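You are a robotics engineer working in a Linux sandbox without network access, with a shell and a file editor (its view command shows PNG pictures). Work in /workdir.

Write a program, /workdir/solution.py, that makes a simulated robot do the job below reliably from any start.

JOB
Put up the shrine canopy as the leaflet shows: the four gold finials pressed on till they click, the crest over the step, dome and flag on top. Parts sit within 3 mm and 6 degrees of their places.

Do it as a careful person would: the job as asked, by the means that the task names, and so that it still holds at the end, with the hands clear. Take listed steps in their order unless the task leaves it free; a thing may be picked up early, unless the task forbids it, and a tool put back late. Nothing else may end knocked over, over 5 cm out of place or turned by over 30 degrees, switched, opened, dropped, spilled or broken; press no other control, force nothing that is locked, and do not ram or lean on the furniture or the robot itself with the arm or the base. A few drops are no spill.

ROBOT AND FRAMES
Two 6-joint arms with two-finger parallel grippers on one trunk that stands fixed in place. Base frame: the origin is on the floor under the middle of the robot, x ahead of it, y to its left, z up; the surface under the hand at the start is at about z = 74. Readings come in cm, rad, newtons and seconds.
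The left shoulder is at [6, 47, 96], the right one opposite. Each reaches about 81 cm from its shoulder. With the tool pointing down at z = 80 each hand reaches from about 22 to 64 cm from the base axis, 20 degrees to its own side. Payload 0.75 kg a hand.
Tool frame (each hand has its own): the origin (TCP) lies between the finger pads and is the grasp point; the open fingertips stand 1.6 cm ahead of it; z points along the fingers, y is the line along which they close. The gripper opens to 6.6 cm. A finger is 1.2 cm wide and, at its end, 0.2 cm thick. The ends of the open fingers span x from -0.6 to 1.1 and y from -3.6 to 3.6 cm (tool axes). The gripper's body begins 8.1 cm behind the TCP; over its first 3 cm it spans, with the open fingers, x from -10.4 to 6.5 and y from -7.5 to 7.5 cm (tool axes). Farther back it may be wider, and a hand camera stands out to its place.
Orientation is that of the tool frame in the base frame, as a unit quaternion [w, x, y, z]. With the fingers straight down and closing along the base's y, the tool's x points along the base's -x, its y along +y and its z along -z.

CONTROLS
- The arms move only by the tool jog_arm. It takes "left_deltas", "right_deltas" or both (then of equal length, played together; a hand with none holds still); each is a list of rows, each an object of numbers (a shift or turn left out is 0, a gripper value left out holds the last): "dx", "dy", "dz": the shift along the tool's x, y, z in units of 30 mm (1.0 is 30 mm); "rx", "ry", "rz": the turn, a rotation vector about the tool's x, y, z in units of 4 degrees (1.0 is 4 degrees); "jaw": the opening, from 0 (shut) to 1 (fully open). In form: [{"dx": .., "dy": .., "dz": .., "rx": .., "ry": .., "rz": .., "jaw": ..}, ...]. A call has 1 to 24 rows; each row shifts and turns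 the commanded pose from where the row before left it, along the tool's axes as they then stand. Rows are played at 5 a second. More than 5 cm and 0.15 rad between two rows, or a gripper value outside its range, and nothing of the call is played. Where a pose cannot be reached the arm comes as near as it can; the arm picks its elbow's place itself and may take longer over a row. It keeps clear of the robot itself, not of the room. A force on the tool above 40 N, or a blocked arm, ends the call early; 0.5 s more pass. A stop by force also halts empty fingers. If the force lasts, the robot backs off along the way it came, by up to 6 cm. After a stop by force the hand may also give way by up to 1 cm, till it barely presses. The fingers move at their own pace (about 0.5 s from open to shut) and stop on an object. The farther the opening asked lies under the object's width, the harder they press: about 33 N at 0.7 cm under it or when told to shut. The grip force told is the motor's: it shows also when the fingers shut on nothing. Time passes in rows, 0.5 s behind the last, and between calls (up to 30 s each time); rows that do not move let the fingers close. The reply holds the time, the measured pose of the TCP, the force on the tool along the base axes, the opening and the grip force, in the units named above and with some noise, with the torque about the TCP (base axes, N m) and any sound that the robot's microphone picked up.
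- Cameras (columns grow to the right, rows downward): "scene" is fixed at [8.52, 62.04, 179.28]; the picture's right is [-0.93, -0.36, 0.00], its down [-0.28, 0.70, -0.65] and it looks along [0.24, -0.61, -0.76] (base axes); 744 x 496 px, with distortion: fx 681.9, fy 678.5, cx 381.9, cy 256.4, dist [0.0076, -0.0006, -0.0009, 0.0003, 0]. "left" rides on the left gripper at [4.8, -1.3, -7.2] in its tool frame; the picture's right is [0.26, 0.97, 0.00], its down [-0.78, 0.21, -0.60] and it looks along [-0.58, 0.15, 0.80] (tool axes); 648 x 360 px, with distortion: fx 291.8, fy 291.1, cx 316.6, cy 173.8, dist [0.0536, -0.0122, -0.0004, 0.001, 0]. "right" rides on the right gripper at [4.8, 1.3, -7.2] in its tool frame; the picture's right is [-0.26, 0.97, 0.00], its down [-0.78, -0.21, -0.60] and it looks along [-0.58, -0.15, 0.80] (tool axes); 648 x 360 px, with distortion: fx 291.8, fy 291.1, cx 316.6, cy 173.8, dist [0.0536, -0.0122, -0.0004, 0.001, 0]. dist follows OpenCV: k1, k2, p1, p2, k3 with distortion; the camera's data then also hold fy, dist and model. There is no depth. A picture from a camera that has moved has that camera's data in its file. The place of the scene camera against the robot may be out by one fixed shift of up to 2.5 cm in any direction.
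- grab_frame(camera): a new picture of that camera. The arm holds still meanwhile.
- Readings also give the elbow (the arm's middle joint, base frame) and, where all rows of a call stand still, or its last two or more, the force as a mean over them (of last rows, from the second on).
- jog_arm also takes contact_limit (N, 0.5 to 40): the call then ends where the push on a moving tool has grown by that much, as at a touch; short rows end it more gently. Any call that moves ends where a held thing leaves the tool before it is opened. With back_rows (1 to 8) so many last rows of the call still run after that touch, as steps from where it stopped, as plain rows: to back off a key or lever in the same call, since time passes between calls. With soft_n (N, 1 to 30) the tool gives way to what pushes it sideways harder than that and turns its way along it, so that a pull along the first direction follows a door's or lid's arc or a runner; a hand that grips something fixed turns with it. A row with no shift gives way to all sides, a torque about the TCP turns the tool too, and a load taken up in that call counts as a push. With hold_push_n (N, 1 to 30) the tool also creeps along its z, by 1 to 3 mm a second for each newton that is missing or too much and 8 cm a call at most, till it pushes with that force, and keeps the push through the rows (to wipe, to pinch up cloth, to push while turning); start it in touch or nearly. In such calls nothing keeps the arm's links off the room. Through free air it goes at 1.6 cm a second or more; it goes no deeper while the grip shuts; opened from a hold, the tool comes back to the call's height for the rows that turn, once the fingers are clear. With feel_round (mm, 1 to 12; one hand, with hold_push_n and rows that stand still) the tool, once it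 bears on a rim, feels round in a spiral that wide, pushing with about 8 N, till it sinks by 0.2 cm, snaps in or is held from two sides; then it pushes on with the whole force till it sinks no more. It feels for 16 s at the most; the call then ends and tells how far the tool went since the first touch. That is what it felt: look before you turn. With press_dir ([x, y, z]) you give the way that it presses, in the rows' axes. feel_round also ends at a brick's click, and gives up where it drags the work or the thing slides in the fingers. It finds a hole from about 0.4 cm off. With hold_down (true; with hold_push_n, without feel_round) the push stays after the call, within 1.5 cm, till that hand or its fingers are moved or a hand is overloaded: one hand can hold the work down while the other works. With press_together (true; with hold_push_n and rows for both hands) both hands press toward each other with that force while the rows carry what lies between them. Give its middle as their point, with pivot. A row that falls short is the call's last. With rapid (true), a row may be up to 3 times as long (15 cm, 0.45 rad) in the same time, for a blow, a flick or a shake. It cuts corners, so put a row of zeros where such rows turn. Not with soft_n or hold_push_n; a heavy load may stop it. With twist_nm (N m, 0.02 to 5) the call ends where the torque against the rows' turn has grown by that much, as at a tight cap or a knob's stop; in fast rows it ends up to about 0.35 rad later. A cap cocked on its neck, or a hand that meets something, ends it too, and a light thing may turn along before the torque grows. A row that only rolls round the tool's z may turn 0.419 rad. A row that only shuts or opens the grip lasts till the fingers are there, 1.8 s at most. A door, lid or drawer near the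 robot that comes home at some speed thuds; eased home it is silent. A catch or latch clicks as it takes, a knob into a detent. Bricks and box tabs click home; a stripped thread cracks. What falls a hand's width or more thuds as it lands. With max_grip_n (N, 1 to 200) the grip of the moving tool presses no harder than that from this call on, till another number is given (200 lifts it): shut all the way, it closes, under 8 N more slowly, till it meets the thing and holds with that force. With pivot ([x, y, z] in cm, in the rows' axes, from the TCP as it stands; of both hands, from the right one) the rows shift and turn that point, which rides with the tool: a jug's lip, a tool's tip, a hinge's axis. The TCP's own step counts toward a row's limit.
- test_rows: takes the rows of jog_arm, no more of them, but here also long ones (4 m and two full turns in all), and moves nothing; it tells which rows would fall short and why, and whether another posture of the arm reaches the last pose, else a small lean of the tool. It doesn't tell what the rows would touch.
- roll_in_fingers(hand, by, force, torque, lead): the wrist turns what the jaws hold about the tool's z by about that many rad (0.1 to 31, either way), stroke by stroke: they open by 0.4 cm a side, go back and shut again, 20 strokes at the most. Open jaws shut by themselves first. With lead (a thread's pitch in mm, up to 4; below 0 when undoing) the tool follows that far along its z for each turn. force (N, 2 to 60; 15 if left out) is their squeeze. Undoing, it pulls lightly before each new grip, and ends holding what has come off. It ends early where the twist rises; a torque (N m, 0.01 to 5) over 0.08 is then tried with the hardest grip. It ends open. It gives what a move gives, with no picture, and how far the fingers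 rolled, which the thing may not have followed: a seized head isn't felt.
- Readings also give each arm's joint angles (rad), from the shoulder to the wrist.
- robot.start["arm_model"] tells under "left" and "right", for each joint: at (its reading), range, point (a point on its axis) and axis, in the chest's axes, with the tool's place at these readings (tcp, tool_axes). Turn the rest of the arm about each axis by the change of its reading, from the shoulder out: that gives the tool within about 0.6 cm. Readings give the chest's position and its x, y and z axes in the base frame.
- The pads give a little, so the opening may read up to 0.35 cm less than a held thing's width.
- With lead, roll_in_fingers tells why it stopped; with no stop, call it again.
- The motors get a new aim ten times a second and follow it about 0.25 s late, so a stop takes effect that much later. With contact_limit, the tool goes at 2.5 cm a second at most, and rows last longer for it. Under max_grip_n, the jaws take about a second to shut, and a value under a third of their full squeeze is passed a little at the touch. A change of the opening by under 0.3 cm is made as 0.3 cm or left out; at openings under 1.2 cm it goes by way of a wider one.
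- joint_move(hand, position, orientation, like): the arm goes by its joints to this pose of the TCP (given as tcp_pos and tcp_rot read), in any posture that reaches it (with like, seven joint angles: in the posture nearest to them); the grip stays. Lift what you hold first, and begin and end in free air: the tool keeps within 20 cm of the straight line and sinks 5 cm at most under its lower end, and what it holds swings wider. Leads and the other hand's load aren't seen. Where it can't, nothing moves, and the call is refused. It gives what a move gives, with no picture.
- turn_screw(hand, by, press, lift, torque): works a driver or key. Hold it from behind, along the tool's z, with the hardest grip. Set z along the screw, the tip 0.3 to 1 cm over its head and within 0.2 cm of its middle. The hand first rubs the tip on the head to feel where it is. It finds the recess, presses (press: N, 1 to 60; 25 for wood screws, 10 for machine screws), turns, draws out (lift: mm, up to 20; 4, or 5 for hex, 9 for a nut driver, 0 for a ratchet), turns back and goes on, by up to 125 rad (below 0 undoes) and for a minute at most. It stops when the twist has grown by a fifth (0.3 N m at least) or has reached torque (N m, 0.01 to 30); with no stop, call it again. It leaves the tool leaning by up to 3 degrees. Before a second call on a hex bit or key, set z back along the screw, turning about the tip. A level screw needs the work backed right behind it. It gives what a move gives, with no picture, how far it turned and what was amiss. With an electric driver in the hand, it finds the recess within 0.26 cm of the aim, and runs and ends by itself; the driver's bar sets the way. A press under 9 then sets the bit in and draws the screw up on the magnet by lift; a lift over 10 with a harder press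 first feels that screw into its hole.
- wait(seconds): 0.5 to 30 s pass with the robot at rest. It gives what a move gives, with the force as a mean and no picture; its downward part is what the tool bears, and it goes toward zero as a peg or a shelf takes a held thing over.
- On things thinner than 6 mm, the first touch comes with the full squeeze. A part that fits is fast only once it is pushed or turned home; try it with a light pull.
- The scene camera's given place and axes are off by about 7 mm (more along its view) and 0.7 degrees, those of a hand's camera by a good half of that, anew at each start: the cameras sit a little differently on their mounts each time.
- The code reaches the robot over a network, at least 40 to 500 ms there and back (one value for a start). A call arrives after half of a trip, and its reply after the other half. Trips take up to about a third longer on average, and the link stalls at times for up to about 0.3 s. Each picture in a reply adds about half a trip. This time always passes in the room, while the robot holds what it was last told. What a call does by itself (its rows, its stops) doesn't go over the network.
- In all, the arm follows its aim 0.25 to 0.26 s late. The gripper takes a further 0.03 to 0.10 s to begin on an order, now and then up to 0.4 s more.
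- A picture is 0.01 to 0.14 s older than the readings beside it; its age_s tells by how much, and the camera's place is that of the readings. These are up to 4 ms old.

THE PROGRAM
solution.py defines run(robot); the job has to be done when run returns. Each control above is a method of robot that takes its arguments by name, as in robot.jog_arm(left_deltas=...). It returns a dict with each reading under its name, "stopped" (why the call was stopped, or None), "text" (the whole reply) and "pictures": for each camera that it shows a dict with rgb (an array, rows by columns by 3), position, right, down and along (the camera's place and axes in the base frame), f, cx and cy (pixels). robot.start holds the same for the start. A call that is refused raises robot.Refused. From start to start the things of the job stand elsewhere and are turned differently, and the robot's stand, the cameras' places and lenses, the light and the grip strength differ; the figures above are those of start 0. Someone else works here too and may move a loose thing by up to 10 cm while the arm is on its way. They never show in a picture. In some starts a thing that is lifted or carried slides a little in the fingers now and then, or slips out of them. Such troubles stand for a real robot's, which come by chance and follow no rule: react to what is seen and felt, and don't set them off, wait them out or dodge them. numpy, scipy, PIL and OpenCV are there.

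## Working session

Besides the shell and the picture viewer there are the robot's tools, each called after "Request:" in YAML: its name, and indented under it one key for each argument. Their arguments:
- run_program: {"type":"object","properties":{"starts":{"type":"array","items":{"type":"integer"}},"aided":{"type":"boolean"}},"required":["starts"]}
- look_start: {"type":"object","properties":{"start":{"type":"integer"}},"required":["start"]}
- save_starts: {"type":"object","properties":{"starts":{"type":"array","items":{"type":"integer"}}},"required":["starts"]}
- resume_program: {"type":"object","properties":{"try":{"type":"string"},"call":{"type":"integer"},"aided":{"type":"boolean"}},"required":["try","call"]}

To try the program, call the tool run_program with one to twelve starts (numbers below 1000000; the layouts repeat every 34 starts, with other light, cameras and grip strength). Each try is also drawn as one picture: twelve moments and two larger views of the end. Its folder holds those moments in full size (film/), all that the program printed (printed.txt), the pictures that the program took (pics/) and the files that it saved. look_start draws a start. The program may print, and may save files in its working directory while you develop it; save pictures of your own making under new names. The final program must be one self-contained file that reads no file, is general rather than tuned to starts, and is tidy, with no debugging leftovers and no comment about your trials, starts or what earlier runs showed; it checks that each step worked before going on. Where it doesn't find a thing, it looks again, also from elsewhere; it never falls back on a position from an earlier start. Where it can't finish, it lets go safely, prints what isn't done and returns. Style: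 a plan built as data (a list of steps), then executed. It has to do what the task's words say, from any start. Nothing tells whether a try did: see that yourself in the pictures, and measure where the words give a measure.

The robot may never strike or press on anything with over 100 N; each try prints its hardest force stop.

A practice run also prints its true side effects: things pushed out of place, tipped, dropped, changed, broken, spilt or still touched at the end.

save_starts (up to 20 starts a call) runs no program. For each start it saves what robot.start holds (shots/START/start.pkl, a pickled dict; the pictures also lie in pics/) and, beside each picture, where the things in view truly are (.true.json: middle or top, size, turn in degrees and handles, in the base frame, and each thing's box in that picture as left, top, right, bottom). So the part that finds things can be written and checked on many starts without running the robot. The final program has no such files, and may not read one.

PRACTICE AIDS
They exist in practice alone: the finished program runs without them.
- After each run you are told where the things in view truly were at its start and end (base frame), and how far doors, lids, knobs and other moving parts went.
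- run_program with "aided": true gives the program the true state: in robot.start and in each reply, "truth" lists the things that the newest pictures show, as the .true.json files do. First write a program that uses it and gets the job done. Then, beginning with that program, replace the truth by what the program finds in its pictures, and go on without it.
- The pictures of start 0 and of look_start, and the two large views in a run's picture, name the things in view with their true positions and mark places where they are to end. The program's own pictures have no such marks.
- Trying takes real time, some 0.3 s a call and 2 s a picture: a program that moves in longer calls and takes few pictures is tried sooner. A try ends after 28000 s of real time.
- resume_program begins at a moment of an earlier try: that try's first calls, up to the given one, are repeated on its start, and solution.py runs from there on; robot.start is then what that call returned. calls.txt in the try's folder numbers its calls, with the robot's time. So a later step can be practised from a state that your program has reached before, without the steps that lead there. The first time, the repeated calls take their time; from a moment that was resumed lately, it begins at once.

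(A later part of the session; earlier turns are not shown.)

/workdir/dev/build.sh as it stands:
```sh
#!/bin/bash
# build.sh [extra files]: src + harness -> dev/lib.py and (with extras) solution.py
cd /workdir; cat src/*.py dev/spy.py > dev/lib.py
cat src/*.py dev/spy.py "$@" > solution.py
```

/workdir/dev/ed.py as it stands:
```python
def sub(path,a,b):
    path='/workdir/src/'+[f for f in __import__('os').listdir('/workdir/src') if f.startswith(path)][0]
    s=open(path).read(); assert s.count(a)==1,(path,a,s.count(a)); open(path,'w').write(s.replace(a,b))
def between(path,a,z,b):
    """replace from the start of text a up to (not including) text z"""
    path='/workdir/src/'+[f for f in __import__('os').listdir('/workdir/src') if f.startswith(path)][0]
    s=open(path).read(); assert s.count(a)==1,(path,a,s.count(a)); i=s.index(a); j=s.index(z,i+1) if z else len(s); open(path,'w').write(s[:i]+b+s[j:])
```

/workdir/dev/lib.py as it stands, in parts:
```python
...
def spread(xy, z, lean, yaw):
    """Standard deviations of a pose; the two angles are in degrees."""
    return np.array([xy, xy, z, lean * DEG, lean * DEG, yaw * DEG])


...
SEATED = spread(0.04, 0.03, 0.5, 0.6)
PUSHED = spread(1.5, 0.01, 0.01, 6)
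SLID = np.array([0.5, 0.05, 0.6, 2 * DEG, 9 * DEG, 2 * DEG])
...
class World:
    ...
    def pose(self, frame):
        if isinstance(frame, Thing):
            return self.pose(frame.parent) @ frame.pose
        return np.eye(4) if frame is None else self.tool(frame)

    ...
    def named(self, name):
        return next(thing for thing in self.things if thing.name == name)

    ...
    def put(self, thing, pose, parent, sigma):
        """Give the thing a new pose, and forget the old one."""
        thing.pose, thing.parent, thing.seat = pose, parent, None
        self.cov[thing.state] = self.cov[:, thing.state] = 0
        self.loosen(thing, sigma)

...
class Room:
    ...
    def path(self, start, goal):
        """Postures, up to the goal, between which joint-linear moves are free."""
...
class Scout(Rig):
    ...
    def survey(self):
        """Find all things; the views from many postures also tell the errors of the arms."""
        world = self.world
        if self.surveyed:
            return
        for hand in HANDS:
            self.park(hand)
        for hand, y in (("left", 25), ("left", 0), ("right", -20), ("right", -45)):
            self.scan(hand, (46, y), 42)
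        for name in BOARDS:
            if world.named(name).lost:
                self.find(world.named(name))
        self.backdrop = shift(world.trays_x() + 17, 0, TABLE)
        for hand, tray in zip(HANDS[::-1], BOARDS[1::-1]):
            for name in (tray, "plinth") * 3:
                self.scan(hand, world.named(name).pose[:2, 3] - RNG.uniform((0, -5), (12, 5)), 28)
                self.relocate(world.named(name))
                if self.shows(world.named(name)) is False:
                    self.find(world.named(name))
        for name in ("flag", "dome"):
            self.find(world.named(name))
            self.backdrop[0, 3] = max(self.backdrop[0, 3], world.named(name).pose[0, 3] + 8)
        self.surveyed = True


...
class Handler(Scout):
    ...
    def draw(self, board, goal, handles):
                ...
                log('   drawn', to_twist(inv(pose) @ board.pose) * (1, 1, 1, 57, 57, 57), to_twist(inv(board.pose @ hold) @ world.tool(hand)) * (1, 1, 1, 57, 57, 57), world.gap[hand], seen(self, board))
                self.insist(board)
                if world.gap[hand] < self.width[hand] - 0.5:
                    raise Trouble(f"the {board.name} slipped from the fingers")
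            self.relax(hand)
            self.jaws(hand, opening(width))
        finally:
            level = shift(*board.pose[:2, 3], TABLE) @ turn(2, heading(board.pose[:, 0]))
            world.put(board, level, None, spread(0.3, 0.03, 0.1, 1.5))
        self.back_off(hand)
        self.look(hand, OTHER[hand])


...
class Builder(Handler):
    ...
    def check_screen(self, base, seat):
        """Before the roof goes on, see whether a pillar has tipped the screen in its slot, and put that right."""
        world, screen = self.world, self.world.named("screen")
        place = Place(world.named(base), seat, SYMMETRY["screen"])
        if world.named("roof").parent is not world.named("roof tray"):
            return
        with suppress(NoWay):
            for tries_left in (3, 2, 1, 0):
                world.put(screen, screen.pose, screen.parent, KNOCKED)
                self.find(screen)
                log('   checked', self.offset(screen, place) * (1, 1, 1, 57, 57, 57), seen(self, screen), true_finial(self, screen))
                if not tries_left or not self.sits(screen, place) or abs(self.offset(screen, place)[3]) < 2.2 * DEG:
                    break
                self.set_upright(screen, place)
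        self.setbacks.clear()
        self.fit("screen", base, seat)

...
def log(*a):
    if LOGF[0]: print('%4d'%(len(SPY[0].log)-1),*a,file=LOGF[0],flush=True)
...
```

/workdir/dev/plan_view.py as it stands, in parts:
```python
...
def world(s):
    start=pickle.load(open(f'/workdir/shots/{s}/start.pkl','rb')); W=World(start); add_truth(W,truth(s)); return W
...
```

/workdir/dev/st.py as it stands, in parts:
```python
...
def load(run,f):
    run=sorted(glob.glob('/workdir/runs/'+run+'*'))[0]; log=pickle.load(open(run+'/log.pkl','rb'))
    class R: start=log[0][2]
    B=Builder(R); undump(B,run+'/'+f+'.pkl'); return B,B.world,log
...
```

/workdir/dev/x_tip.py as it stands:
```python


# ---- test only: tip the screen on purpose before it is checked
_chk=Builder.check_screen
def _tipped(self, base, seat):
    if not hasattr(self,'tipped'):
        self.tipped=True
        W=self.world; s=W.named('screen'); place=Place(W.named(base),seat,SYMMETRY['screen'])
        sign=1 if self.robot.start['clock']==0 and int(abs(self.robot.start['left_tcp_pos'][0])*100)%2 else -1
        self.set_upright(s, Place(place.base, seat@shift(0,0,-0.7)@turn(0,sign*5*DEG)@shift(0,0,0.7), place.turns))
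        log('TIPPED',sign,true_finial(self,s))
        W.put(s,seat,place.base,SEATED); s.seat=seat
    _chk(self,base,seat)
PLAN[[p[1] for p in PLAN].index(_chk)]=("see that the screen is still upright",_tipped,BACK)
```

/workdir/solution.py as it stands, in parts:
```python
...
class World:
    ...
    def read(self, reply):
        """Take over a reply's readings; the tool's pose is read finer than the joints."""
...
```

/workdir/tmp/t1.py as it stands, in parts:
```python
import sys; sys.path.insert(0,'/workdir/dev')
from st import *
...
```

```bash
cd /workdir && cat > tmp/moved.py <<'EOF'
import glob,pickle,numpy as np,sys
for r in sorted(glob.glob('/workdir/runs/0[23]*')):
    try: log=pickle.load(open(r+'/log.pkl','rb'))
    except Exception: continue
    last={}; rep0=None
    for c,(n,k,rep) in enumerate(log):
        if 'clock' not in rep: continue
        T=rep.get('truth') or []
        names={t['name'] for t in T}
        for nm in names:
            P=np.array([t['centre'] for t in T if t['name']==nm])
            if nm in last and len(P)==len(last[nm][0]) and rep0:
                Q=last[nm][0]
                for p in P:
                    d=np.linalg.norm(Q-p,axis=1)
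                    if d.min()>1.2:
                        q=Q[np.argmax([np.linalg.norm(P-q,axis=1).min() for q in Q])]
                        near=min(np.linalg.norm(np.array(x[h+'_tcp_pos'])-y) for h in('left','right') for x,y in((rep0,q),(rep,p)))
                        if near>14 and abs(p[2]-q[2])<0.5 and p[2]<84 and last[nm][1]>=c-3: print(r.split('/')[-1],c,n,nm,q,'->',p,'%.1f'%np.linalg.norm(p-q),'hand %.0f'%near)
            last[nm]=(P,c)
        rep0=rep
EOF
python3 tmp/moved.py | awk '{k=$1" "$2; c[k]++; if(c[k]<=2) print}' | head -50
```

```text
022_start18 1 joint_move canopy plinth [43.3  2.9 75.4] -> [32.8 -0.1 75.4] 10.9 hand 17
023_start18 1 joint_move canopy plinth [43.3  2.9 75.4] -> [33.  -1.9 75.4] 11.4 hand 22
023_start18 110 jog_arm gold finial [ 25.1 -19.4  75.1] -> [ 22.7 -18.2  75.1] 2.7 hand 15
025_start7 192 jog_arm back screen [63.8  4.6 80.7] -> [61.5  6.5 80.7] 3.0 hand 17
027_start10 156 jog_arm back screen [68.5 32.3 80.7] -> [66.  33.3 80.7] 2.7 hand 17
027_start7 193 jog_arm back screen [63.8  4.6 80.7] -> [61.6  6.2 80.7] 2.7 hand 17
029_start12 164 jog_arm back screen [67.8  7.9 80.7] -> [65.5  9.7 80.7] 2.9 hand 17
029_start12 209 jog_arm back screen [65.4  9.8 80.7] -> [63.  11.8 80.7] 3.1 hand 17
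029_start12 233 jog_arm back screen [63.  11.8 80.7] -> [60.5 13.5 80.7] 3.0 hand 17
029_start8 191 jog_arm pillar [54.7  9.6 82.4] -> [53.8  8.4 82.4] 1.5 hand 18
029_start8 191 jog_arm pillar board [51.7 18.4 75.3] -> [51.  17.3 75.3] 1.3 hand 17
030_start12 162 jog_arm back screen [67.8  7.9 80.7] -> [65.5  9.8 80.7] 3.0 hand 17
030_start12 188 jog_arm back screen [65.4  9.9 80.7] -> [63.  11.8 80.7] 3.1 hand 17
030_start12 210 jog_arm back screen [63.  11.8 80.7] -> [60.7 13.6 80.7] 2.9 hand 17
030_start2 164 jog_arm back screen [64.  25.7 80.7] -> [62.  27.1 80.7] 2.4 hand 17
030_start23 303 jog_arm back screen [60.2  1.6 80.7] -> [58.8  2.2 80.7] 1.5 hand 18
030_start23 330 jog_arm back screen [58.7  2.2 80.7] -> [56.6  4.2 80.7] 2.9 hand 18
030_start8 221 jog_arm back screen [63.6 17.4 80.7] -> [61.2 19.  80.7] 2.9 hand 18
031_start12 168 jog_arm back screen [67.8  7.9 80.7] -> [65.7  9.7 80.7] 2.8 hand 17
031_start12 216 jog_arm back screen [65.6  9.8 80.7] -> [63.2 11.5 80.7] 2.9 hand 17
031_start12 240 jog_arm back screen [63.2 11.6 80.7] -> [60.8 13.5 80.7] 3.1 hand 17
031_start29 123 jog_arm back screen [68.  25.5 80.7] -> [65.3 26.7 80.7] 3.0 hand 17
031_start3 101 joint_move canopy roof [ 57.6 -49.   77.7] -> [ 53.8 -46.2  77.7] 4.7 hand 17
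032_start41 190 jog_arm back screen [63.8  4.6 80.7] -> [61.6  6.6 80.7] 3.0 hand 17
032_start44 159 jog_arm back screen [68.5 32.3 80.7] -> [65.9 33.3 80.7] 2.8 hand 17
032_start52 62 joint_move canopy roof [ 50.1 -27.   77.7] -> [ 46.3 -25.9  77.7] 4.0 hand 15
033_start36 150 joint_move gold finial [42.3 35.1 77.7] -> [42.6 33.4 77.7] 1.7 hand 23
033_start36 150 joint_move gold finial [42.3 35.1 77.7] -> [42.3 27.8 77.7] 7.3 hand 23
033_start36 151 joint_move pillar [56.  15.8 82.4] -> [54.3 14.6 82.4] 2.1 hand 15
033_start44 157 jog_arm back screen [68.5 32.3 80.7] -> [66.  33.3 80.7] 2.7 hand 17
```

```bash
cd /workdir && cat > tmp/e4.py <<'EOF'
import sys; sys.path.insert(0,'/workdir/dev')
from ed import *
sub('65','''        self.surveyed = True
''','''        roof = world.named("roof")  # It helps to tell how its tray is turned, but lies loose on it.
        world.put(roof, world.pose(roof), None, ON_TABLE)
        self.surveyed = True
''')
sub('40','''PUSHED = spread''','''ON_TABLE = spread(0.3, 0.03, 0.1, 1.5)
PUSHED = spread''')
sub('80','''world.put(board, level, None, spread(0.3, 0.03, 0.1, 1.5))''','''world.put(board, level, None, ON_TABLE)''')
sub('90','''        if world.named("roof").parent is not world.named("roof tray"):
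''','''        if world.named("roof").parent is not None:
''')
EOF
python3 tmp/e4.py; sleep 560; cat tmp/mockA.txt tmp/mockB.txt | cut -c1-220
```

```text
0 cpu 69 82 DRAW-pl scL45 raR30 raL60 > piR30 piR30 piR45 piL30 roR0 fiR0 fiR15 fiR15 fiR30 crR0 doR15 flR55 OK
2 cpu 16 93 flR90 DOWN DRAW-pl scL30 raL45 raL16 piL45 piL15 piL30 piL15 roR15 fiL45 fiL30 fiL15 fiL0 crR15 doR120 > flR105 > OK
4 cpu 16 93 doR0 DRAW-pl flR135 DOWN scL15 raL45 raL16 piL45 piL15 piL30 piL15 roR15 fiL45 fiL30 fiL15 fiL0 crR15 doR15 flR105 > OK
6 cpu 19 95 flL90 DOWN doL105 > DRAW-pl scL15 raL30 raL30 piL30 piL0 piL15 piL0 roR15 fiL30 fiL15 fiL0 fiL0 crR0 doR15 flL115 > OK
8 cpu 14 93 flR90 DOWN doR0 DRAW-pl scL45 raL45 > raL16 piL45 piL15 piL30 piL15 roR15 fiL45 fiL30 fiL15 fiL0 crR0 doR15 flR100 > OK
10 cpu 13 98 flR75 DOWN DRAW-pl DRAW-pa scL45 raL45 > raL16 piL45 piL30 piL30 piL0 roR30 fiL45 fiL30 fiL30 fiL0 crR15 doR30 flR100 > OK
12 cpu 12 117 doR0 DRAW-pl DRAW-pa DRAW-pa DRAW-pa scL45 > DRAW-pa raR30 raL45 piR45 piL45 piL30 > piL30 roR15 fiR45 fiR45 fiL45 fiL30 crR0 doR15 flR115 > OK
14 cpu 12 90 doR0 DRAW-pl scL45 raR30 raL30 piR45 piL30 piL45 piL15 roR0 fiR30 fiR45 fiL30 fiL15 crR0 doR0 flR115 > OK
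16 cpu 13 84 doR0 DRAW-pl scL15 raL30 raL16 piL30 piL0 piL15 piL15 roR15 fiL30 fiL15 fiL0 fiL0 crR0 doR15 flR100 > OK
18 cpu 13 81 doR0 DRAW-pl scL15 raL30 raL30 piL30 piL0 piL15 piL0 roR15 fiL30 fiL15 fiL0 fiL0 crR0 doR15 flR120 > OK
20 cpu 13 89 DRAW-pl flR105 DOWN scL45 raL45 > raL8 piL45 piL15 piL30 piL15 roR15 fiL45 fiL30 fiL15 fiL0 crR0 doR15 flR100 > OK
22 cpu 14 85 DRAW-pl flR60 DOWN scL15 raL30 raL30 piL30 piL15 piL15 piL0 roR15 fiL30 fiL15 fiL0 fiL0 crR0 doR15 flR105 > OK
24 cpu 17 101 doR0 DRAW-pl scL45 raL45 > raL16 piR45 piL15 piL45 piL15 roR0 fiL15 x DOWN fiR15 fiL45 fiL15 fiL15 crR0 doR0 flR100 > OK
26 cpu 13 89 DRAW-pl scL15 raL45 > raL16 piL45 piL15 piL30 piL15 roR15 fiL45 fiL30 fiL15 fiL0 crR0 doR15 flR100 > OK
28 cpu 16 94 flR90 DOWN doR0 DRAW-pl scL15 raL45 > raL8 piL30 piL0 piL30 piL0 roR0 fiL30 fiL30 fiL0 fiL15 crR0 doR15 flR105 > OK
30 cpu 14 81 DRAW-pl flR65 DOWN scL15 raL30 raL16 piL30 piL0 piL15 piL0 roR15 fiL30 fiL15 fiL0 fiL0 crR0 doR15 flR105 > OK
32 cpu 16 107 doR0 DRAW-pl scL45 raL45 > raL16 piL15 > piL30 piL45 piL30 roR0 fiL15 x DOWN fiR15 fiL45 fiL30 fiL15 crR0 doR0 flR100 > OK
1 cpu 66 84 DRAW-pl scL30 raL45 > raL8 piL45 piL15 piL30 piL15 roR15 fiL45 fiL30 fiL15 fiL0 crR15 doR15 flR100 > OK
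3 cpu 16 106 flR90 DOWN DRAW-pl scL60 raR16 raL45 piR45 piL45 piL15 > piL30 roR0 fiR30 fiR45 fiL45 fiL30 crR0 doR0 flR115 > OK
5 cpu 15 92 doR0 DRAW-pl scL30 raR16 raL30 piR45 piL15 piL30 piL15 roR0 fiL45 fiL45 fiL15 fiL15 crR0 doR0 flR100 > OK
7 cpu 16 107 doR0 DRAW-pl flR90 DOWN DRAW-pa scL45 > raR16 raL45 > piR30 piR45 piR75 piL30 roR0 fiR0 fiR15 fiR30 fiL30 crR0 doR0 flR105 > > OK
9 cpu 16 93 flR90 DOWN doR0 DRAW-pl scL15 raL45 > raL8 piL45 piL15 piL30 piL15 roR15 fiL45 fiL30 fiL15 fiL0 crR0 doR15 flR105 > OK
11 cpu 13 76 doR0 DRAW-pl scL15 raL30 raL16 piL30 piL15 piL15 piL0 roR15 fiL45 fiL15 fiL0 fiL0 crR0 doR15 flR100 > OK
13 cpu 19 98 flR90 DOWN DRAW-pl scL30 raL45 > raL16 piR45 piL15 piL45 piL15 roR0 fiL15 x DOWN fiR15 fiL45 fiL15 fiL0 crR0 doR0 flR80 OK
15 cpu 13 90 flR90 DOWN doR15 DRAW-pl scL45 raL45 > raL8 piL45 piL15 piL30 piL15 roR15 fiL45 fiL30 fiL15 fiL0 crR0 doR15 flR115 > OK
17 cpu 12 85 doR0 DRAW-pl scL45 raR16 raL30 piR15 piR30 piR45 piL15 roR0 fiR15 fiR15 fiR30 fiL15 crR0 doR0 flR55 OK
19 cpu 12 89 doR0 DRAW-pl scL15 raR16 raL30 piR45 piL15 piL30 piL0 roR0 fiL45 fiL30 fiL15 fiL0 crR0 doR0 flR105 > OK
21 cpu 15 83 DRAW-pl flR105 DOWN scL15 raL30 raL16 piL30 piL0 piL15 piL0 roR15 fiL30 fiL15 fiL0 fiL0 crR0 doR15 flR105 > OK
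23 cpu 15 101 flR105 DOWN doR0 DRAW-pl scL45 > raR16 raR16 piR15 piR30 piR45 piL45 roR0 fiR0 fiR15 fiR15 fiR30 crR0 doR0 flR105 > > OK
25 cpu 12 79 DRAW-pl scL45 raR16 raL30 piR30 piL30 piR45 piL15 roR0 fiR15 fiR30 fiL30 fiL15 crR0 doR0 flR0 OK
27 cpu 12 71 doR0 DRAW-pl scR45 raR8 raR16 piR15 piR30 piR45 piL30 roR0 fiR0 fiR15 fiR15 fiR30 crR0 doR0 flR0 OK
29 cpu 10 97 DRAW-pl DRAW-pa scL45 raL45 > raL16 piL45 piL30 piL30 piL15 roR30 fiL45 fiL30 fiL30 fiL0 crR15 doR30 flR100 > OK
31 cpu 17 98 doR0 DRAW-pl scL45 raL45 > raL16 piL60 piL15 piL45 piL15 roR0 fiL15 x DOWN fiR15 fiL45 fiL15 fiL15 crR0 doR0 flR90 > OK
33 cpu 13 86 doL105 > DRAW-pl scL15 raL30 raL16 piL30 piL0 piL15 piL15 roR15 fiL30 fiL15 fiL0 fiL0 crR0 doR15 flR100 > OK
```

```bash
cd /workdir && bash dev/build.sh dev/x_tip.py && python3 -c "import ast;ast.parse(open('solution.py').read())" && rm -rf tmp/src_034 && cp -r src tmp/src_034
```

```text
(no output)
```

Request:
run_program:
  starts: [44,36,42,52,46,49,50,51,53,56,57,58]
  aided: true

```text
start 44: the program ran to its end; ended at 1404 s after 1076 calls; force stops 0; side effects: none; picture: runs/034_start44/film.png
truly, at the start (base frame, cm): canopy plinth middle [57.5, 1.5, 75.4], turned -102.0 degrees; pillar middle [61.1, 40.4, 82.4], turned -87.0 degrees; pillar middle [61.4, 34.8, 82.4], turned -87.0 degrees; pillar middle [61.7, 29.2, 82.4], turned -87.0 degrees; pillar middle [61.9, 23.6, 82.4], turned -87.0 degrees; back screen middle [68.5, 32.3, 80.7], turned -87.0 degrees; side railing middle [53.8, 37.6, 77.2], turned -87.0 degrees; side railing middle [54.3, 25.6, 77.2], turned -87.0 degrees; canopy roof middle [62.0, -26.5, 77.7], turned -90.0 degrees; dome middle [43.1, -49.2, 77.1], turned -109.0 degrees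; saffron flag middle [42.6, 0.5, 74.4], turned -22.0 degrees; crest middle [47.5, -33.1, 77.6], turned -90.0 degrees; gold finial middle [46.7, 39.7, 77.7], turned -87.0 degrees; gold finial middle [46.9, 34.1, 77.7], turned -87.0 degrees; gold finial middle [47.2, 28.5, 77.7], turned -87.0 degrees; gold finial middle [47.4, 22.9, 77.7], turned -87.0 degrees
truly, at the end (base frame, cm): canopy plinth middle [45.7, 0.2, 75.4], turned -88.0 degrees; pillar middle [40.9, -7.5, 83.2], turned -132.0 degrees; pillar middle [52.8, -7.0, 83.2], turned -162.0 degrees; back screen middle [52.5, 0.4, 81.5], turned -88.0 degrees; side railing middle [46.9, -7.2, 78.0], turned -177.0 degrees; canopy roof middle [46.5, 0.1, 90.7], turned -88.0 degrees; dome middle [46.4, 0.1, 94.3], turned -158.0 degrees; saffron flag middle [46.5, -1.3, 99.4], turned -86.0 degrees; crest middle [39.7, -0.2, 91.6], turned -88.0 degrees; gold finial middle [52.7, -7.0, 91.7], turned 48.0 degrees; gold finial middle [40.4, 7.3, 91.7], turned -133.0 degrees; gold finial middle [52.1, 7.7, 91.7], turned -73.0 degrees; gold finial middle [40.9, -7.5, 91.7], turned 167.0 degrees
crest: the crest is not where it was
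The shrine canopy is up.

start 36: the program ran to its end; ended at 1344 s after 963 calls; force stops 0; side effects: none; picture: runs/034_start36/film.png
truly, at the start (base frame, cm): canopy plinth middle [50.5, -2.8, 75.4], turned -93.0 degrees; pillar middle [56.8, 34.5, 82.4], turned -93.0 degrees; pillar middle [56.5, 28.9, 82.4], turned -93.0 degrees; pillar middle [56.3, 23.3, 82.4], turned -93.0 degrees; pillar middle [56.1, 17.7, 82.4], turned -93.0 degrees; back screen middle [63.4, 25.8, 80.7], turned -93.0 degrees; side railing middle [49.2, 32.4, 77.2], turned -93.0 degrees; side railing middle [48.7, 20.4, 77.2], turned -93.0 degrees; canopy roof middle [58.4, -33.2, 77.7], turned -98.0 degrees; dome middle [31.9, -24.7, 76.5], turned -171.0 degrees; saffron flag middle [34.3, -11.2, 74.4], turned -55.0 degrees; crest middle [43.1, -37.6, 77.6], turned -98.0 degrees; gold finial middle [42.3, 35.1, 77.7], turned -93.0 degrees; gold finial middle [42.1, 29.5, 77.7], turned -93.0 degrees; gold finial middle [41.8, 23.9, 77.7], turned -93.0 degrees; gold finial middle [41.6, 18.3, 77.7], turned -93.0 degrees
truly, at the end (base frame, cm): canopy plinth middle [41.4, 0.5, 75.4], turned -90.0 degrees; pillar middle [48.3, 7.9, 83.2], turned -120.0 degrees; pillar middle [36.4, -6.8, 83.2], turned -135.0 degrees; pillar middle [48.1, -6.9, 83.2], turned -148.0 degrees; back screen middle [48.2, 0.4, 81.5], turned -90.0 degrees; side railing middle [42.3, -6.9, 78.0], turned 0.0 degrees; side railing middle [42.4, 7.9, 78.0], turned -180.0 degrees; canopy roof middle [42.3, 0.6, 90.7], turned -91.0 degrees; dome middle [42.3, 0.5, 94.3], turned -25.0 degrees; saffron flag middle [42.3, -0.9, 99.4], turned -91.0 degrees; crest middle [35.5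, 0.7, 91.6], turned -91.0 degrees; gold finial middle [48.1, -6.9, 91.7], turned 44.0 degrees; gold finial middle [36.4, -6.8, 91.7], turned 29.0 degrees; gold finial middle [48.3, 7.8, 91.7], turned -106.0 degrees
The shrine canopy is up.

start 42: the program ran to its end; ended at 1338 s after 994 calls; force stops 0; side effects: none; picture: runs/034_start42/film.png
truly, at the start (base frame, cm): canopy plinth middle [56.0, -8.6, 75.4], turned -88.0 degrees; pillar middle [56.6, 26.7, 82.4], turned -96.0 degrees; pillar middle [56.1, 21.1, 82.4], turned -96.0 degrees; pillar middle [55.5, 15.6, 82.4], turned -96.0 degrees; pillar middle [54.9, 10.0, 82.4], turned -96.0 degrees; back screen middle [62.7, 17.7, 80.7], turned -96.0 degrees; side railing middle [48.9, 25.1, 77.2], turned -96.0 degrees; side railing middle [47.7, 13.1, 77.2], turned -96.0 degrees; canopy roof middle [55.8, -37.9, 77.7], turned -93.0 degrees; dome middle [35.7, -7.8, 77.1], turned -102.0 degrees; saffron flag middle [39.6, -19.6, 74.4], turned 109.0 degrees; crest middle [41.1, -43.9, 77.6], turned -93.0 degrees; gold finial middle [42.2, 28.2, 77.7], turned -96.0 degrees; gold finial middle [41.6, 22.6, 77.7], turned -96.0 degrees; gold finial middle [41.1, 17.0, 77.7], turned -96.0 degrees; gold finial middle [40.5, 11.4, 77.7], turned -96.0 degrees
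truly, at the end (base frame, cm): canopy plinth middle [39.8, -4.7, 75.4], turned -91.0 degrees; pillar middle [34.7, -12.1, 83.2], turned -134.0 degrees; pillar middle [46.5, -12.2, 83.2], turned -149.0 degrees; back screen middle [46.6, -4.8, 81.5], turned -91.0 degrees; side railing middle [40.7, -12.1, 78.0], turned 179.0 degrees; canopy roof middle [40.7, -4.8, 90.7], turned -90.0 degrees; dome middle [40.7, -4.8, 94.3], turned -148.0 degrees; saffron flag middle [40.8, -6.1, 99.5], turned -89.0 degrees; crest middle [33.9, -4.8, 91.6], turned -90.0 degrees; gold finial middle [46.5, -12.1, 91.7], turned 30.0 degrees; gold finial middle [46.6, 2.6, 91.7], turned -90.0 degrees; gold finial middle [34.7, -12.1, 91.7], turned -60.0 degrees; roof board middle [50.8, -37.7, 75.0], turned -93.0 degrees
The shrine canopy is up.

start 52: the program ran to its end; ended at 1545 s after 1069 calls; force stops 0; side effects: none; picture: runs/034_start52/film.png
truly, at the start (base frame, cm): canopy plinth middle [43.3, 2.9, 75.4], turned -87.0 degrees; pillar middle [45.9, 40.9, 82.4], turned -87.0 degrees; pillar middle [46.3, 35.3, 82.4], turned -87.0 degrees; pillar middle [46.6, 29.7, 82.4], turned -87.0 degrees; pillar middle [46.9, 24.1, 82.4], turned -87.0 degrees; back screen middle [53.4, 32.9, 80.7], turned -87.0 degrees; side railing middle [38.6, 38.0, 77.2], turned -87.0 degrees; side railing middle [39.3, 26.1, 77.2], turned -87.0 degrees; canopy roof middle [50.1, -27.0, 77.7], turned -87.0 degrees; dome middle [33.7, -11.9, 77.1], turned -87.0 degrees; saffron flag middle [56.1, -9.7, 74.4], turned 81.0 degrees; crest middle [35.9, -34.3, 77.6], turned -87.0 degrees; gold finial middle [31.5, 40.0, 77.7], turned -87.0 degrees; gold finial middle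 [31.8, 34.4, 77.7], turned -87.0 degrees; gold finial middle [32.1, 28.9, 77.7], turned -87.0 degrees; gold finial middle [32.4, 23.3, 77.7], turned -87.0 degrees
truly, at the end (base frame, cm): canopy plinth middle [32.6, -0.3, 75.4], turned -89.0 degrees; pillar middle [27.7, -7.9, 83.2], turned -134.0 degrees; pillar middle [27.4, 6.9, 83.2], turned -133.0 degrees; pillar middle [39.5, -7.7, 83.2], turned -144.0 degrees; back screen middle [39.4, -0.3, 81.5], turned 91.0 degrees; side railing middle [33.4, 7.1, 78.0], turned 1.0 degrees; side railing middle [33.6, -7.7, 78.0], turned -179.0 degrees; canopy roof middle [33.4, -0.4, 90.7], turned -89.0 degrees; dome middle [33.4, -0.3, 94.3], turned -96.0 degrees; saffron flag middle [33.4, -1.7, 99.4], turned -87.0 degrees; crest middle [26.6, -0.6, 91.6], turned -89.0 degrees; gold finial middle [39.5, -7.7, 91.7], turned 0.0 degrees; gold finial middle [39.3, 7.2, 91.7], turned -103.0 degrees; gold finial middle [27.4, 6.9, 91.7], turned -103.0 degrees; gold finial middle [27.7, -7.9, 91.7], turned -58.0 degrees; pillar board middle [42.5, 32.3, 75.3], turned -87.0 degrees
The shrine canopy is up.

start 46: the program ran to its end; ended at 1453 s after 1249 calls; force stops 0; side effects: none; picture: runs/034_start46/film.png
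truly, at the start (base frame, cm): canopy plinth middle [57.5, -18.3, 75.4], turned -103.0 degrees; pillar middle [62.2, 17.3, 82.4], turned -99.0 degrees; pillar middle [61.3, 11.8, 82.4], turned -99.0 degrees; pillar middle [60.4, 6.2, 82.4], turned -99.0 degrees; pillar middle [59.5, 0.7, 82.4], turned -99.0 degrees; back screen middle [67.8, 7.9, 80.7], turned -99.0 degrees; side railing middle [54.5, 16.1, 77.2], turned -99.0 degrees; side railing middle [52.5, 4.3, 77.2], turned -99.0 degrees; canopy roof middle [63.3, -47.1, 77.7], turned -88.0 degrees; dome middle [40.4, -25.4, 77.1], turned 162.0 degrees; saffron flag middle [38.6, -52.7, 74.4], turned 32.0 degrees; crest middle [49.0, -54.1, 77.6], turned -88.0 degrees; gold finial middle [47.9, 19.6, 77.7], turned -99.0 degrees; gold finial middle [47.0, 14.1, 77.7], turned -99.0 degrees; gold finial middle [46.1, 8.6, 77.7], turned -99.0 degrees; gold finial middle [45.2, 3.0, 77.7], turned -99.0 degrees
truly, at the end (base frame, cm): canopy plinth middle [46.0, -14.2, 75.4], turned -90.0 degrees; pillar middle [40.9, -21.6, 83.2], turned 164.0 degrees; pillar middle [41.0, -6.7, 83.2], turned -138.0 degrees; pillar middle [52.7, -6.8, 83.2], turned -134.0 degrees; back screen middle [52.8, -14.2, 81.5], turned -90.0 degrees; side railing middle [46.9, -6.8, 78.0], turned 180.0 degrees; side railing middle [46.8, -21.6, 78.0], turned -180.0 degrees; canopy roof middle [46.8, -14.2, 90.7], turned -90.0 degrees; dome middle [46.9, -14.2, 94.3], turned 157.0 degrees; saffron flag middle [46.8, -15.5, 99.4], turned -92.0 degrees; crest middle [40.1, -14.1, 91.6], turned -90.0 degrees; gold finial middle [52.7, -6.8, 91.7], turned -15.0 degrees; gold finial middle [41.0, -6.7, 91.7], turned -31.0 degrees;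 gold finial middle [40.9, -21.6, 91.7], turned 31.0 degrees; gold finial middle [52.7, -21.5, 91.7], turned -74.0 degrees
crest: the roof is not where it was
The shrine canopy is up.

start 49: the program ran to its end; ended at 1285 s after 1045 calls; force stops 0; side effects: none; picture: runs/034_start49/film.png
truly, at the start (base frame, cm): canopy plinth middle [54.8, -5.0, 75.4], turned -87.0 degrees; pillar middle [55.0, 31.2, 82.4], turned -82.0 degrees; pillar middle [55.8, 25.7, 82.4], turned -82.0 degrees; pillar middle [56.7, 20.1, 82.4], turned -82.0 degrees; pillar middle [57.5, 14.6, 82.4], turned -82.0 degrees; back screen middle [63.2, 23.9, 80.7], turned -82.0 degrees; side railing middle [48.0, 27.7, 77.2], turned -82.0 degrees; side railing middle [49.7, 15.9, 77.2], turned -82.0 degrees; canopy roof middle [58.7, -37.9, 77.7], turned -95.0 degrees; dome middle [57.8, -19.6, 77.1], turned -180.0 degrees; saffron flag middle [38.7, -18.0, 74.4], turned 163.0 degrees; crest middle [43.6, -43.2, 77.6], turned -95.0 degrees; gold finial middle [40.7, 29.1, 77.7], turned -82.0 degrees; gold finial middle [41.5, 23.6, 77.7], turned -82.0 degrees; gold finial middle [42.3, 18.0, 77.7], turned -82.0 degrees; gold finial middle [43.1, 12.5, 77.7], turned -82.0 degrees
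truly, at the end (base frame, cm): canopy plinth middle [41.4, -2.7, 75.4], turned -91.0 degrees; pillar middle [36.4, -10.1, 83.2], turned -121.0 degrees; pillar middle [48.2, -10.2, 83.2], turned -150.0 degrees; back screen middle [48.2, -2.8, 81.5], turned -91.0 degrees; side railing middle [42.3, -10.1, 78.0], turned 179.0 degrees; canopy roof middle [42.3, -2.7, 90.7], turned -91.0 degrees; dome middle [42.4, -2.8, 94.3], turned -160.0 degrees; saffron flag middle [42.4, -4.1, 99.4], turned -90.0 degrees; crest middle [35.6, -2.7, 91.6], turned -91.0 degrees; gold finial middle [48.2, -10.1, 91.7], turned 60.0 degrees; gold finial middle [36.6, 4.7, 91.7], turned -105.0 degrees; gold finial middle [48.3, 4.6, 91.7], turned -76.0 degrees; gold finial middle [36.4, -10.1, 91.7], turned -61.0 degrees; roof board middle [53.7, -37.4, 75.0], turned -95.0 degrees
The shrine canopy is up.

start 50: the program ran to its end; ended at 1212 s after 922 calls; force stops 0; side effects: none; picture: runs/034_start50/film.png
truly, at the start (base frame, cm): canopy plinth middle [50.0, -3.1, 75.4], turned -88.0 degrees; pillar middle [51.8, 34.6, 82.4], turned -90.0 degrees; pillar middle [51.8, 29.0, 82.4], turned -90.0 degrees; pillar middle [51.8, 23.4, 82.4], turned -90.0 degrees; pillar middle [51.8, 17.8, 82.4], turned -90.0 degrees; back screen middle [58.8, 26.2, 80.7], turned -90.0 degrees; side railing middle [44.3, 32.2, 77.2], turned -90.0 degrees; side railing middle [44.3, 20.2, 77.2], turned -90.0 degrees; canopy roof middle [49.7, -31.5, 77.7], turned -80.0 degrees; dome middle [32.5, -5.9, 77.1], turned -28.0 degrees; saffron flag middle [31.6, -17.3, 74.4], turned -41.0 degrees; crest middle [36.5, -40.4, 77.6], turned -80.0 degrees; gold finial middle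 [37.3, 34.7, 77.7], turned -90.0 degrees; gold finial middle [37.3, 29.1, 77.7], turned -90.0 degrees; gold finial middle [37.3, 23.5, 77.7], turned -90.0 degrees; gold finial middle [37.3, 17.9, 77.7], turned -90.0 degrees
truly, at the end (base frame, cm): canopy plinth middle [34.7, 0.3, 75.4], turned -91.0 degrees; pillar middle [41.4, -7.2, 83.2], turned -152.0 degrees; pillar middle [29.6, -7.0, 83.2], turned -121.0 degrees; pillar middle [29.9, 7.8, 83.2], turned -120.0 degrees; back screen middle [41.5, 0.1, 81.5], turned -91.0 degrees; side railing middle [35.4, -7.1, 78.0], turned -1.0 degrees; canopy roof middle [35.7, 0.4, 90.7], turned -91.0 degrees; dome middle [35.6, 0.4, 94.3], turned -52.0 degrees; saffron flag middle [35.6, -1.0, 99.4], turned -89.0 degrees; crest middle [28.8, 0.5, 91.6], turned -91.0 degrees; gold finial middle [41.4, -7.2, 91.7], turned -16.0 degrees; gold finial middle [41.6, 7.6, 91.7], turned -121.0 degrees; gold finial middle [29.9, 7.8, 91.7], turned -121.0 degrees; gold finial middle [29.6, -7.0, 91.7], turned -76.0 degrees; roof board middle [44.7, -32.3, 75.0], turned -80.0 degrees; pillar board middle [47.8, 26.2, 75.3], turned -90.0 degrees
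The shrine canopy is up.

start 51: the program ran to its end; ended at 1119 s after 926 calls; force stops 0; side effects: none; picture: runs/034_start51/film.png
truly, at the start (base frame, cm): canopy plinth middle [45.2, -19.8, 75.4], turned -102.0 degrees; pillar middle [47.7, 14.5, 82.4], turned -95.0 degrees; pillar middle [47.3, 8.9, 82.4], turned -95.0 degrees; pillar middle [46.8, 3.3, 82.4], turned -95.0 degrees; pillar middle [46.3, -2.3, 82.4], turned -95.0 degrees; back screen middle [54.0, 5.5, 80.7], turned -95.0 degrees; side railing middle [40.1, 12.7, 77.2], turned -95.0 degrees; side railing middle [39.1, 0.7, 77.2], turned -95.0 degrees; canopy roof middle [47.0, -51.5, 77.7], turned -90.0 degrees; dome middle [28.6, -17.0, 77.1], turned -17.0 degrees; saffron flag middle [31.1, -71.8, 74.4], turned 155.0 degrees; crest middle [32.5, -58.1, 77.6], turned -90.0 degrees; gold finial middle [33.3, 15.7, 77.7], turned -95.0 degrees; gold finial middle [32.8, 10.1, 77.7], turned -95.0 degrees; gold finial middle [32.3, 4.5, 77.7], turned -95.0 degrees; gold finial middle [31.9, -1.1, 77.7], turned -95.0 degrees
truly, at the end (base frame, cm): canopy plinth middle [32.3, -16.7, 75.4], turned -91.0 degrees; pillar middle [27.4, -9.3, 83.2], turned -138.0 degrees; pillar middle [39.2, -9.5, 83.2], turned -119.0 degrees; pillar middle [38.9, -24.3, 83.2], turned -62.0 degrees; back screen middle [39.1, -16.9, 81.5], turned -91.0 degrees; side railing middle [33.3, -9.3, 78.0], turned -1.0 degrees; side railing middle [33.0, -24.1, 78.0], turned 179.0 degrees; canopy roof middle [33.1, -16.8, 90.7], turned -91.0 degrees; dome middle [33.1, -16.8, 94.3], turned -23.0 degrees; saffron flag middle [33.0, -18.2, 99.4], turned -91.0 degrees; crest middle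 [26.3, -16.8, 91.6], turned -91.0 degrees; gold finial middle [27.4, -9.3, 91.7], turned -165.0 degrees; gold finial middle [39.2, -9.5, 91.7], turned -120.0 degrees; gold finial middle [38.9, -24.3, 91.7], turned -120.0 degrees; gold finial middle [27.1, -24.1, 91.7], turned 179.0 degrees; roof board middle [41.9, -51.5, 75.0], turned -90.0 degrees
The shrine canopy is up.

start 53: the program ran to its end; ended at 1264 s after 974 calls; force stops 0; side effects: none; picture: runs/034_start53/film.png
truly, at the start (base frame, cm): canopy plinth middle [44.4, -11.8, 75.4], turned -98.0 degrees; pillar middle [47.6, 24.7, 82.4], turned -93.0 degrees; pillar middle [47.2, 19.1, 82.4], turned -93.0 degrees; pillar middle [46.9, 13.5, 82.4], turned -93.0 degrees; pillar middle [46.6, 7.9, 82.4], turned -93.0 degrees; back screen middle [54.1, 15.9, 80.7], turned -93.0 degrees; side railing middle [39.9, 22.7, 77.2], turned -93.0 degrees; side railing middle [39.3, 10.7, 77.2], turned -93.0 degrees; canopy roof middle [44.6, -45.1, 77.7], turned -93.0 degrees; dome middle [28.8, -23.7, 77.1], turned 27.0 degrees; saffron flag middle [51.9, -28.2, 74.4], turned -98.0 degrees; crest middle [29.8, -50.9, 77.6], turned -93.0 degrees; gold finial middle [33.1, 25.5, 77.7], turned -93.0 degrees; gold finial middle [32.8, 19.9, 77.7], turned -93.0 degrees; gold finial middle [32.5, 14.3, 77.7], turned -93.0 degrees; gold finial middle [32.1, 8.7, 77.7], turned -93.0 degrees
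truly, at the end (base frame, cm): canopy plinth middle [31.4, -6.8, 75.4], turned -89.0 degrees; pillar middle [38.1, 0.8, 83.2], turned -134.0 degrees; pillar middle [26.2, 0.5, 83.2], turned -120.0 degrees; pillar middle [38.3, -14.0, 83.2], turned 165.0 degrees; back screen middle [38.2, -6.7, 81.5], turned -89.0 degrees; side railing middle [32.1, 0.7, 78.0], turned 1.0 degrees; side railing middle [32.5, -14.1, 78.0], turned -179.0 degrees; canopy roof middle [32.3, -6.7, 90.7], turned -89.0 degrees; dome middle [32.2, -6.7, 94.3], turned 40.0 degrees; saffron flag middle [32.2, -8.2, 99.5], turned -90.0 degrees; crest middle [25.4, -6.7, 91.6], turned -89.0 degrees; gold finial middle [38.3, -14.0, 91.7], turned 31.0 degrees; gold finial middle [26.5, -14.2, 91.7], turned -16.0 degrees; gold finial middle [38.1, 0.8, 91.7], turned -134.0 degrees; gold finial middle [26.2, 0.6, 91.7], turned 62.0 degrees; roof board middle [39.7, -44.8, 75.0], turned -93.0 degrees
left railing: the railing is not where it was
The shrine canopy is up.

start 56: the program ran to its end; ended at 1546 s after 980 calls; force stops 0; side effects: none; picture: runs/034_start56/film.png
truly, at the start (base frame, cm): canopy plinth middle [51.3, -0.2, 75.4], turned -84.0 degrees; pillar middle [52.1, 40.7, 82.4], turned -86.0 degrees; pillar middle [52.5, 35.1, 82.4], turned -86.0 degrees; pillar middle [52.9, 29.5, 82.4], turned -86.0 degrees; pillar middle [53.3, 23.9, 82.4], turned -86.0 degrees; back screen middle [59.7, 32.8, 80.7], turned -86.0 degrees; side railing middle [44.8, 37.7, 77.2], turned -86.0 degrees; side railing middle [45.7, 25.8, 77.2], turned -86.0 degrees; canopy roof middle [52.9, -26.6, 77.7], turned -97.0 degrees; dome middle [43.8, -50.7, 77.1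], turned -155.0 degrees; saffron flag middle [32.2, -26.9, 74.4], turned -49.0 degrees; crest middle [37.7, -31.3, 77.6], turned -97.0 degrees; gold finial middle [37.6, 39.6, 77.7], turned -86.0 degrees; gold finial middle [38.0, 34.0, 77.7], turned -86.0 degrees; gold finial middle [38.4, 28.4, 77.7], turned -86.0 degrees; gold finial middle [38.9, 22.8, 77.7], turned -86.0 degrees
truly, at the end (base frame, cm): canopy plinth middle [36.6, -0.1, 75.4], turned -91.0 degrees; pillar middle [31.5, -7.4, 83.2], turned -124.0 degrees; pillar middle [31.8, 7.4, 83.2], turned -135.0 degrees; pillar middle [43.4, -7.5, 83.2], turned -150.0 degrees; pillar middle [43.6, 7.2, 83.2], turned -121.0 degrees; back screen middle [43.4, -0.2, 81.5], turned -91.0 degrees; side railing middle [37.7, 7.3, 78.0], turned -1.0 degrees; side railing middle [37.4, -7.5, 78.0], turned -1.0 degrees; canopy roof middle [37.6, 0.0, 90.7], turned -91.0 degrees; dome middle [37.6, -0.1, 94.3], turned -57.0 degrees; saffron flag middle [37.6, -1.5, 99.4], turned -90.0 degrees; crest middle [30.8, 0.2, 91.6], turned -91.0 degrees; gold finial middle [43.6, 7.2, 91.7], turned -107.0 degrees; gold finial middle [31.8, 7.4, 91.7], turned -121.0 degrees; gold finial middle [31.5, -7.4, 91.7], turned -167.0 degrees; gold finial middle [43.4, -7.5, 91.7], turned 14.0 degrees
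right railing: the railing has shifted in the fingers
The shrine canopy is up.

start 57: the program ran to its end; ended at 1244 s after 1061 calls; force stops 0; side effects: none; picture: runs/034_start57/film.png
truly, at the start (base frame, cm): canopy plinth middle [50.0, -31.4, 75.4], turned -78.0 degrees; pillar middle [52.0, 9.1, 82.4], turned -88.0 degrees; pillar middle [52.2, 3.5, 82.4], turned -88.0 degrees; pillar middle [52.4, -2.1, 82.4], turned -88.0 degrees; pillar middle [52.6, -7.7, 82.4], turned -88.0 degrees; back screen middle [59.3, 0.9, 80.7], turned -88.0 degrees; side railing middle [44.6, 6.4, 77.2], turned -88.0 degrees; side railing middle [45.0, -5.6, 77.2], turned -88.0 degrees; canopy roof middle [51.4, -57.0, 77.7], turned -89.0 degrees; dome middle [33.0, -31.6, 77.1], turned 11.0 degrees; saffron flag middle [30.2, -40.7, 74.4], turned -165.0 degrees; crest middle [37.1, -63.9, 77.6], turned -89.0 degrees; gold finial middle [37.5, 8.5, 77.7], turned -88.0 degrees; gold finial middle [37.7, 2.9, 77.7], turned -88.0 degrees; gold finial middle [37.9, -2.7, 77.7], turned -88.0 degrees; gold finial middle [38.1, -8.3, 77.7], turned -88.0 degrees
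truly, at the end (base frame, cm): canopy plinth middle [35.2, -23.9, 75.4], turned -89.0 degrees; pillar middle [30.1, -16.5, 83.2], turned 165.0 degrees; pillar middle [30.2, -31.3, 83.2], turned 136.0 degrees; pillar middle [42.0, -31.2, 83.2], turned -75.0 degrees; back screen middle [42.0, -23.9, 81.5], turned -89.0 degrees; side railing middle [36.0, -16.5, 78.0], turned -180.0 degrees; side railing middle [36.2, -31.3, 78.0], turned -179.0 degrees; canopy roof middle [36.0, -23.9, 90.7], turned -90.0 degrees; dome middle [36.0, -23.8, 94.3], turned 26.0 degrees; saffron flag middle [35.9, -25.2, 99.5], turned -90.0 degrees; crest middle [29.2, -23.8, 91.6], turned -89.0 degrees; gold finial middle [30.1, -16.5, 91.7], turned -119.0 degrees; gold finial middle [30.2, -31.3, 91.7], turned -120.0 degrees; gold finial middle [42.0, -31.2, 91.7], turned -105.0 degrees; gold finial middle [41.9, -16.5, 91.7], turned -119.0 degrees; roof board middle [46.4, -57.2, 75.0], turned -89.0 degrees
flag: no free way for the right arm
The shrine canopy is up.

start 58: the program ran to its end; ended at 1288 s after 1030 calls; force stops 0; side effects: none; picture: runs/034_start58/film.png
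truly, at the start (base frame, cm): canopy plinth middle [51.0, -12.0, 75.4], turned -61.0 degrees; pillar middle [51.6, 24.4, 82.4], turned -92.0 degrees; pillar middle [51.4, 18.8, 82.4], turned -92.0 degrees; pillar middle [51.2, 13.2, 82.4], turned -92.0 degrees; pillar middle [50.9, 7.6, 82.4], turned -92.0 degrees; back screen middle [58.3, 15.7, 80.7], turned -92.0 degrees; side railing middle [44.1, 22.3, 77.2], turned -92.0 degrees; side railing middle [43.5, 10.3, 77.2], turned -92.0 degrees; canopy roof middle [53.3, -43.9, 77.7], turned -78.0 degrees; dome middle [33.0, -16.1, 77.1], turned 128.0 degrees; saffron flag middle [31.3, -52.3, 74.4], turned -69.0 degrees; crest middle [40.6, -53.5, 77.6], turned -78.0 degrees; gold finial middle [37.2, 25.0, 77.7], turned -92.0 degrees; gold finial middle [36.9, 19.4, 77.7], turned -92.0 degrees; gold finial middle [36.7, 13.8, 77.7], turned -92.0 degrees; gold finial middle [36.4, 8.2, 77.7], turned -92.0 degrees
truly, at the end (base frame, cm): canopy plinth middle [35.5, -7.2, 75.4], turned -89.0 degrees; pillar middle [42.1, 0.3, 83.2], turned -117.0 degrees; pillar middle [30.3, 0.0, 83.2], turned -121.0 degrees; pillar middle [42.5, -14.5, 83.2], turned 151.0 degrees; back screen middle [42.3, -7.1, 81.5], turned -89.0 degrees; side railing middle [36.6, -14.6, 78.0], turned -179.0 degrees; side railing middle [36.2, 0.2, 78.0], turned 1.0 degrees; canopy roof middle [36.4, -7.3, 90.7], turned -89.0 degrees; dome middle [36.4, -7.3, 94.3], turned 130.0 degrees; saffron flag middle [36.5, -8.7, 99.4], turned -86.0 degrees; crest middle [29.6, -7.5, 91.6], turned -89.0 degrees; gold finial middle [30.7, -14.8, 91.7], turned -119.0 degrees; gold finial middle [42.1, 0.3, 91.7], turned -74.0 degrees; gold finial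 middle [42.5, -14.5, 91.7], turned -103.0 degrees; gold finial middle [30.3, 0.0, 91.7], turned -104.0 degrees; roof board middle [48.4, -45.0, 75.0], turned -78.0 degrees
The shrine canopy is up.
```

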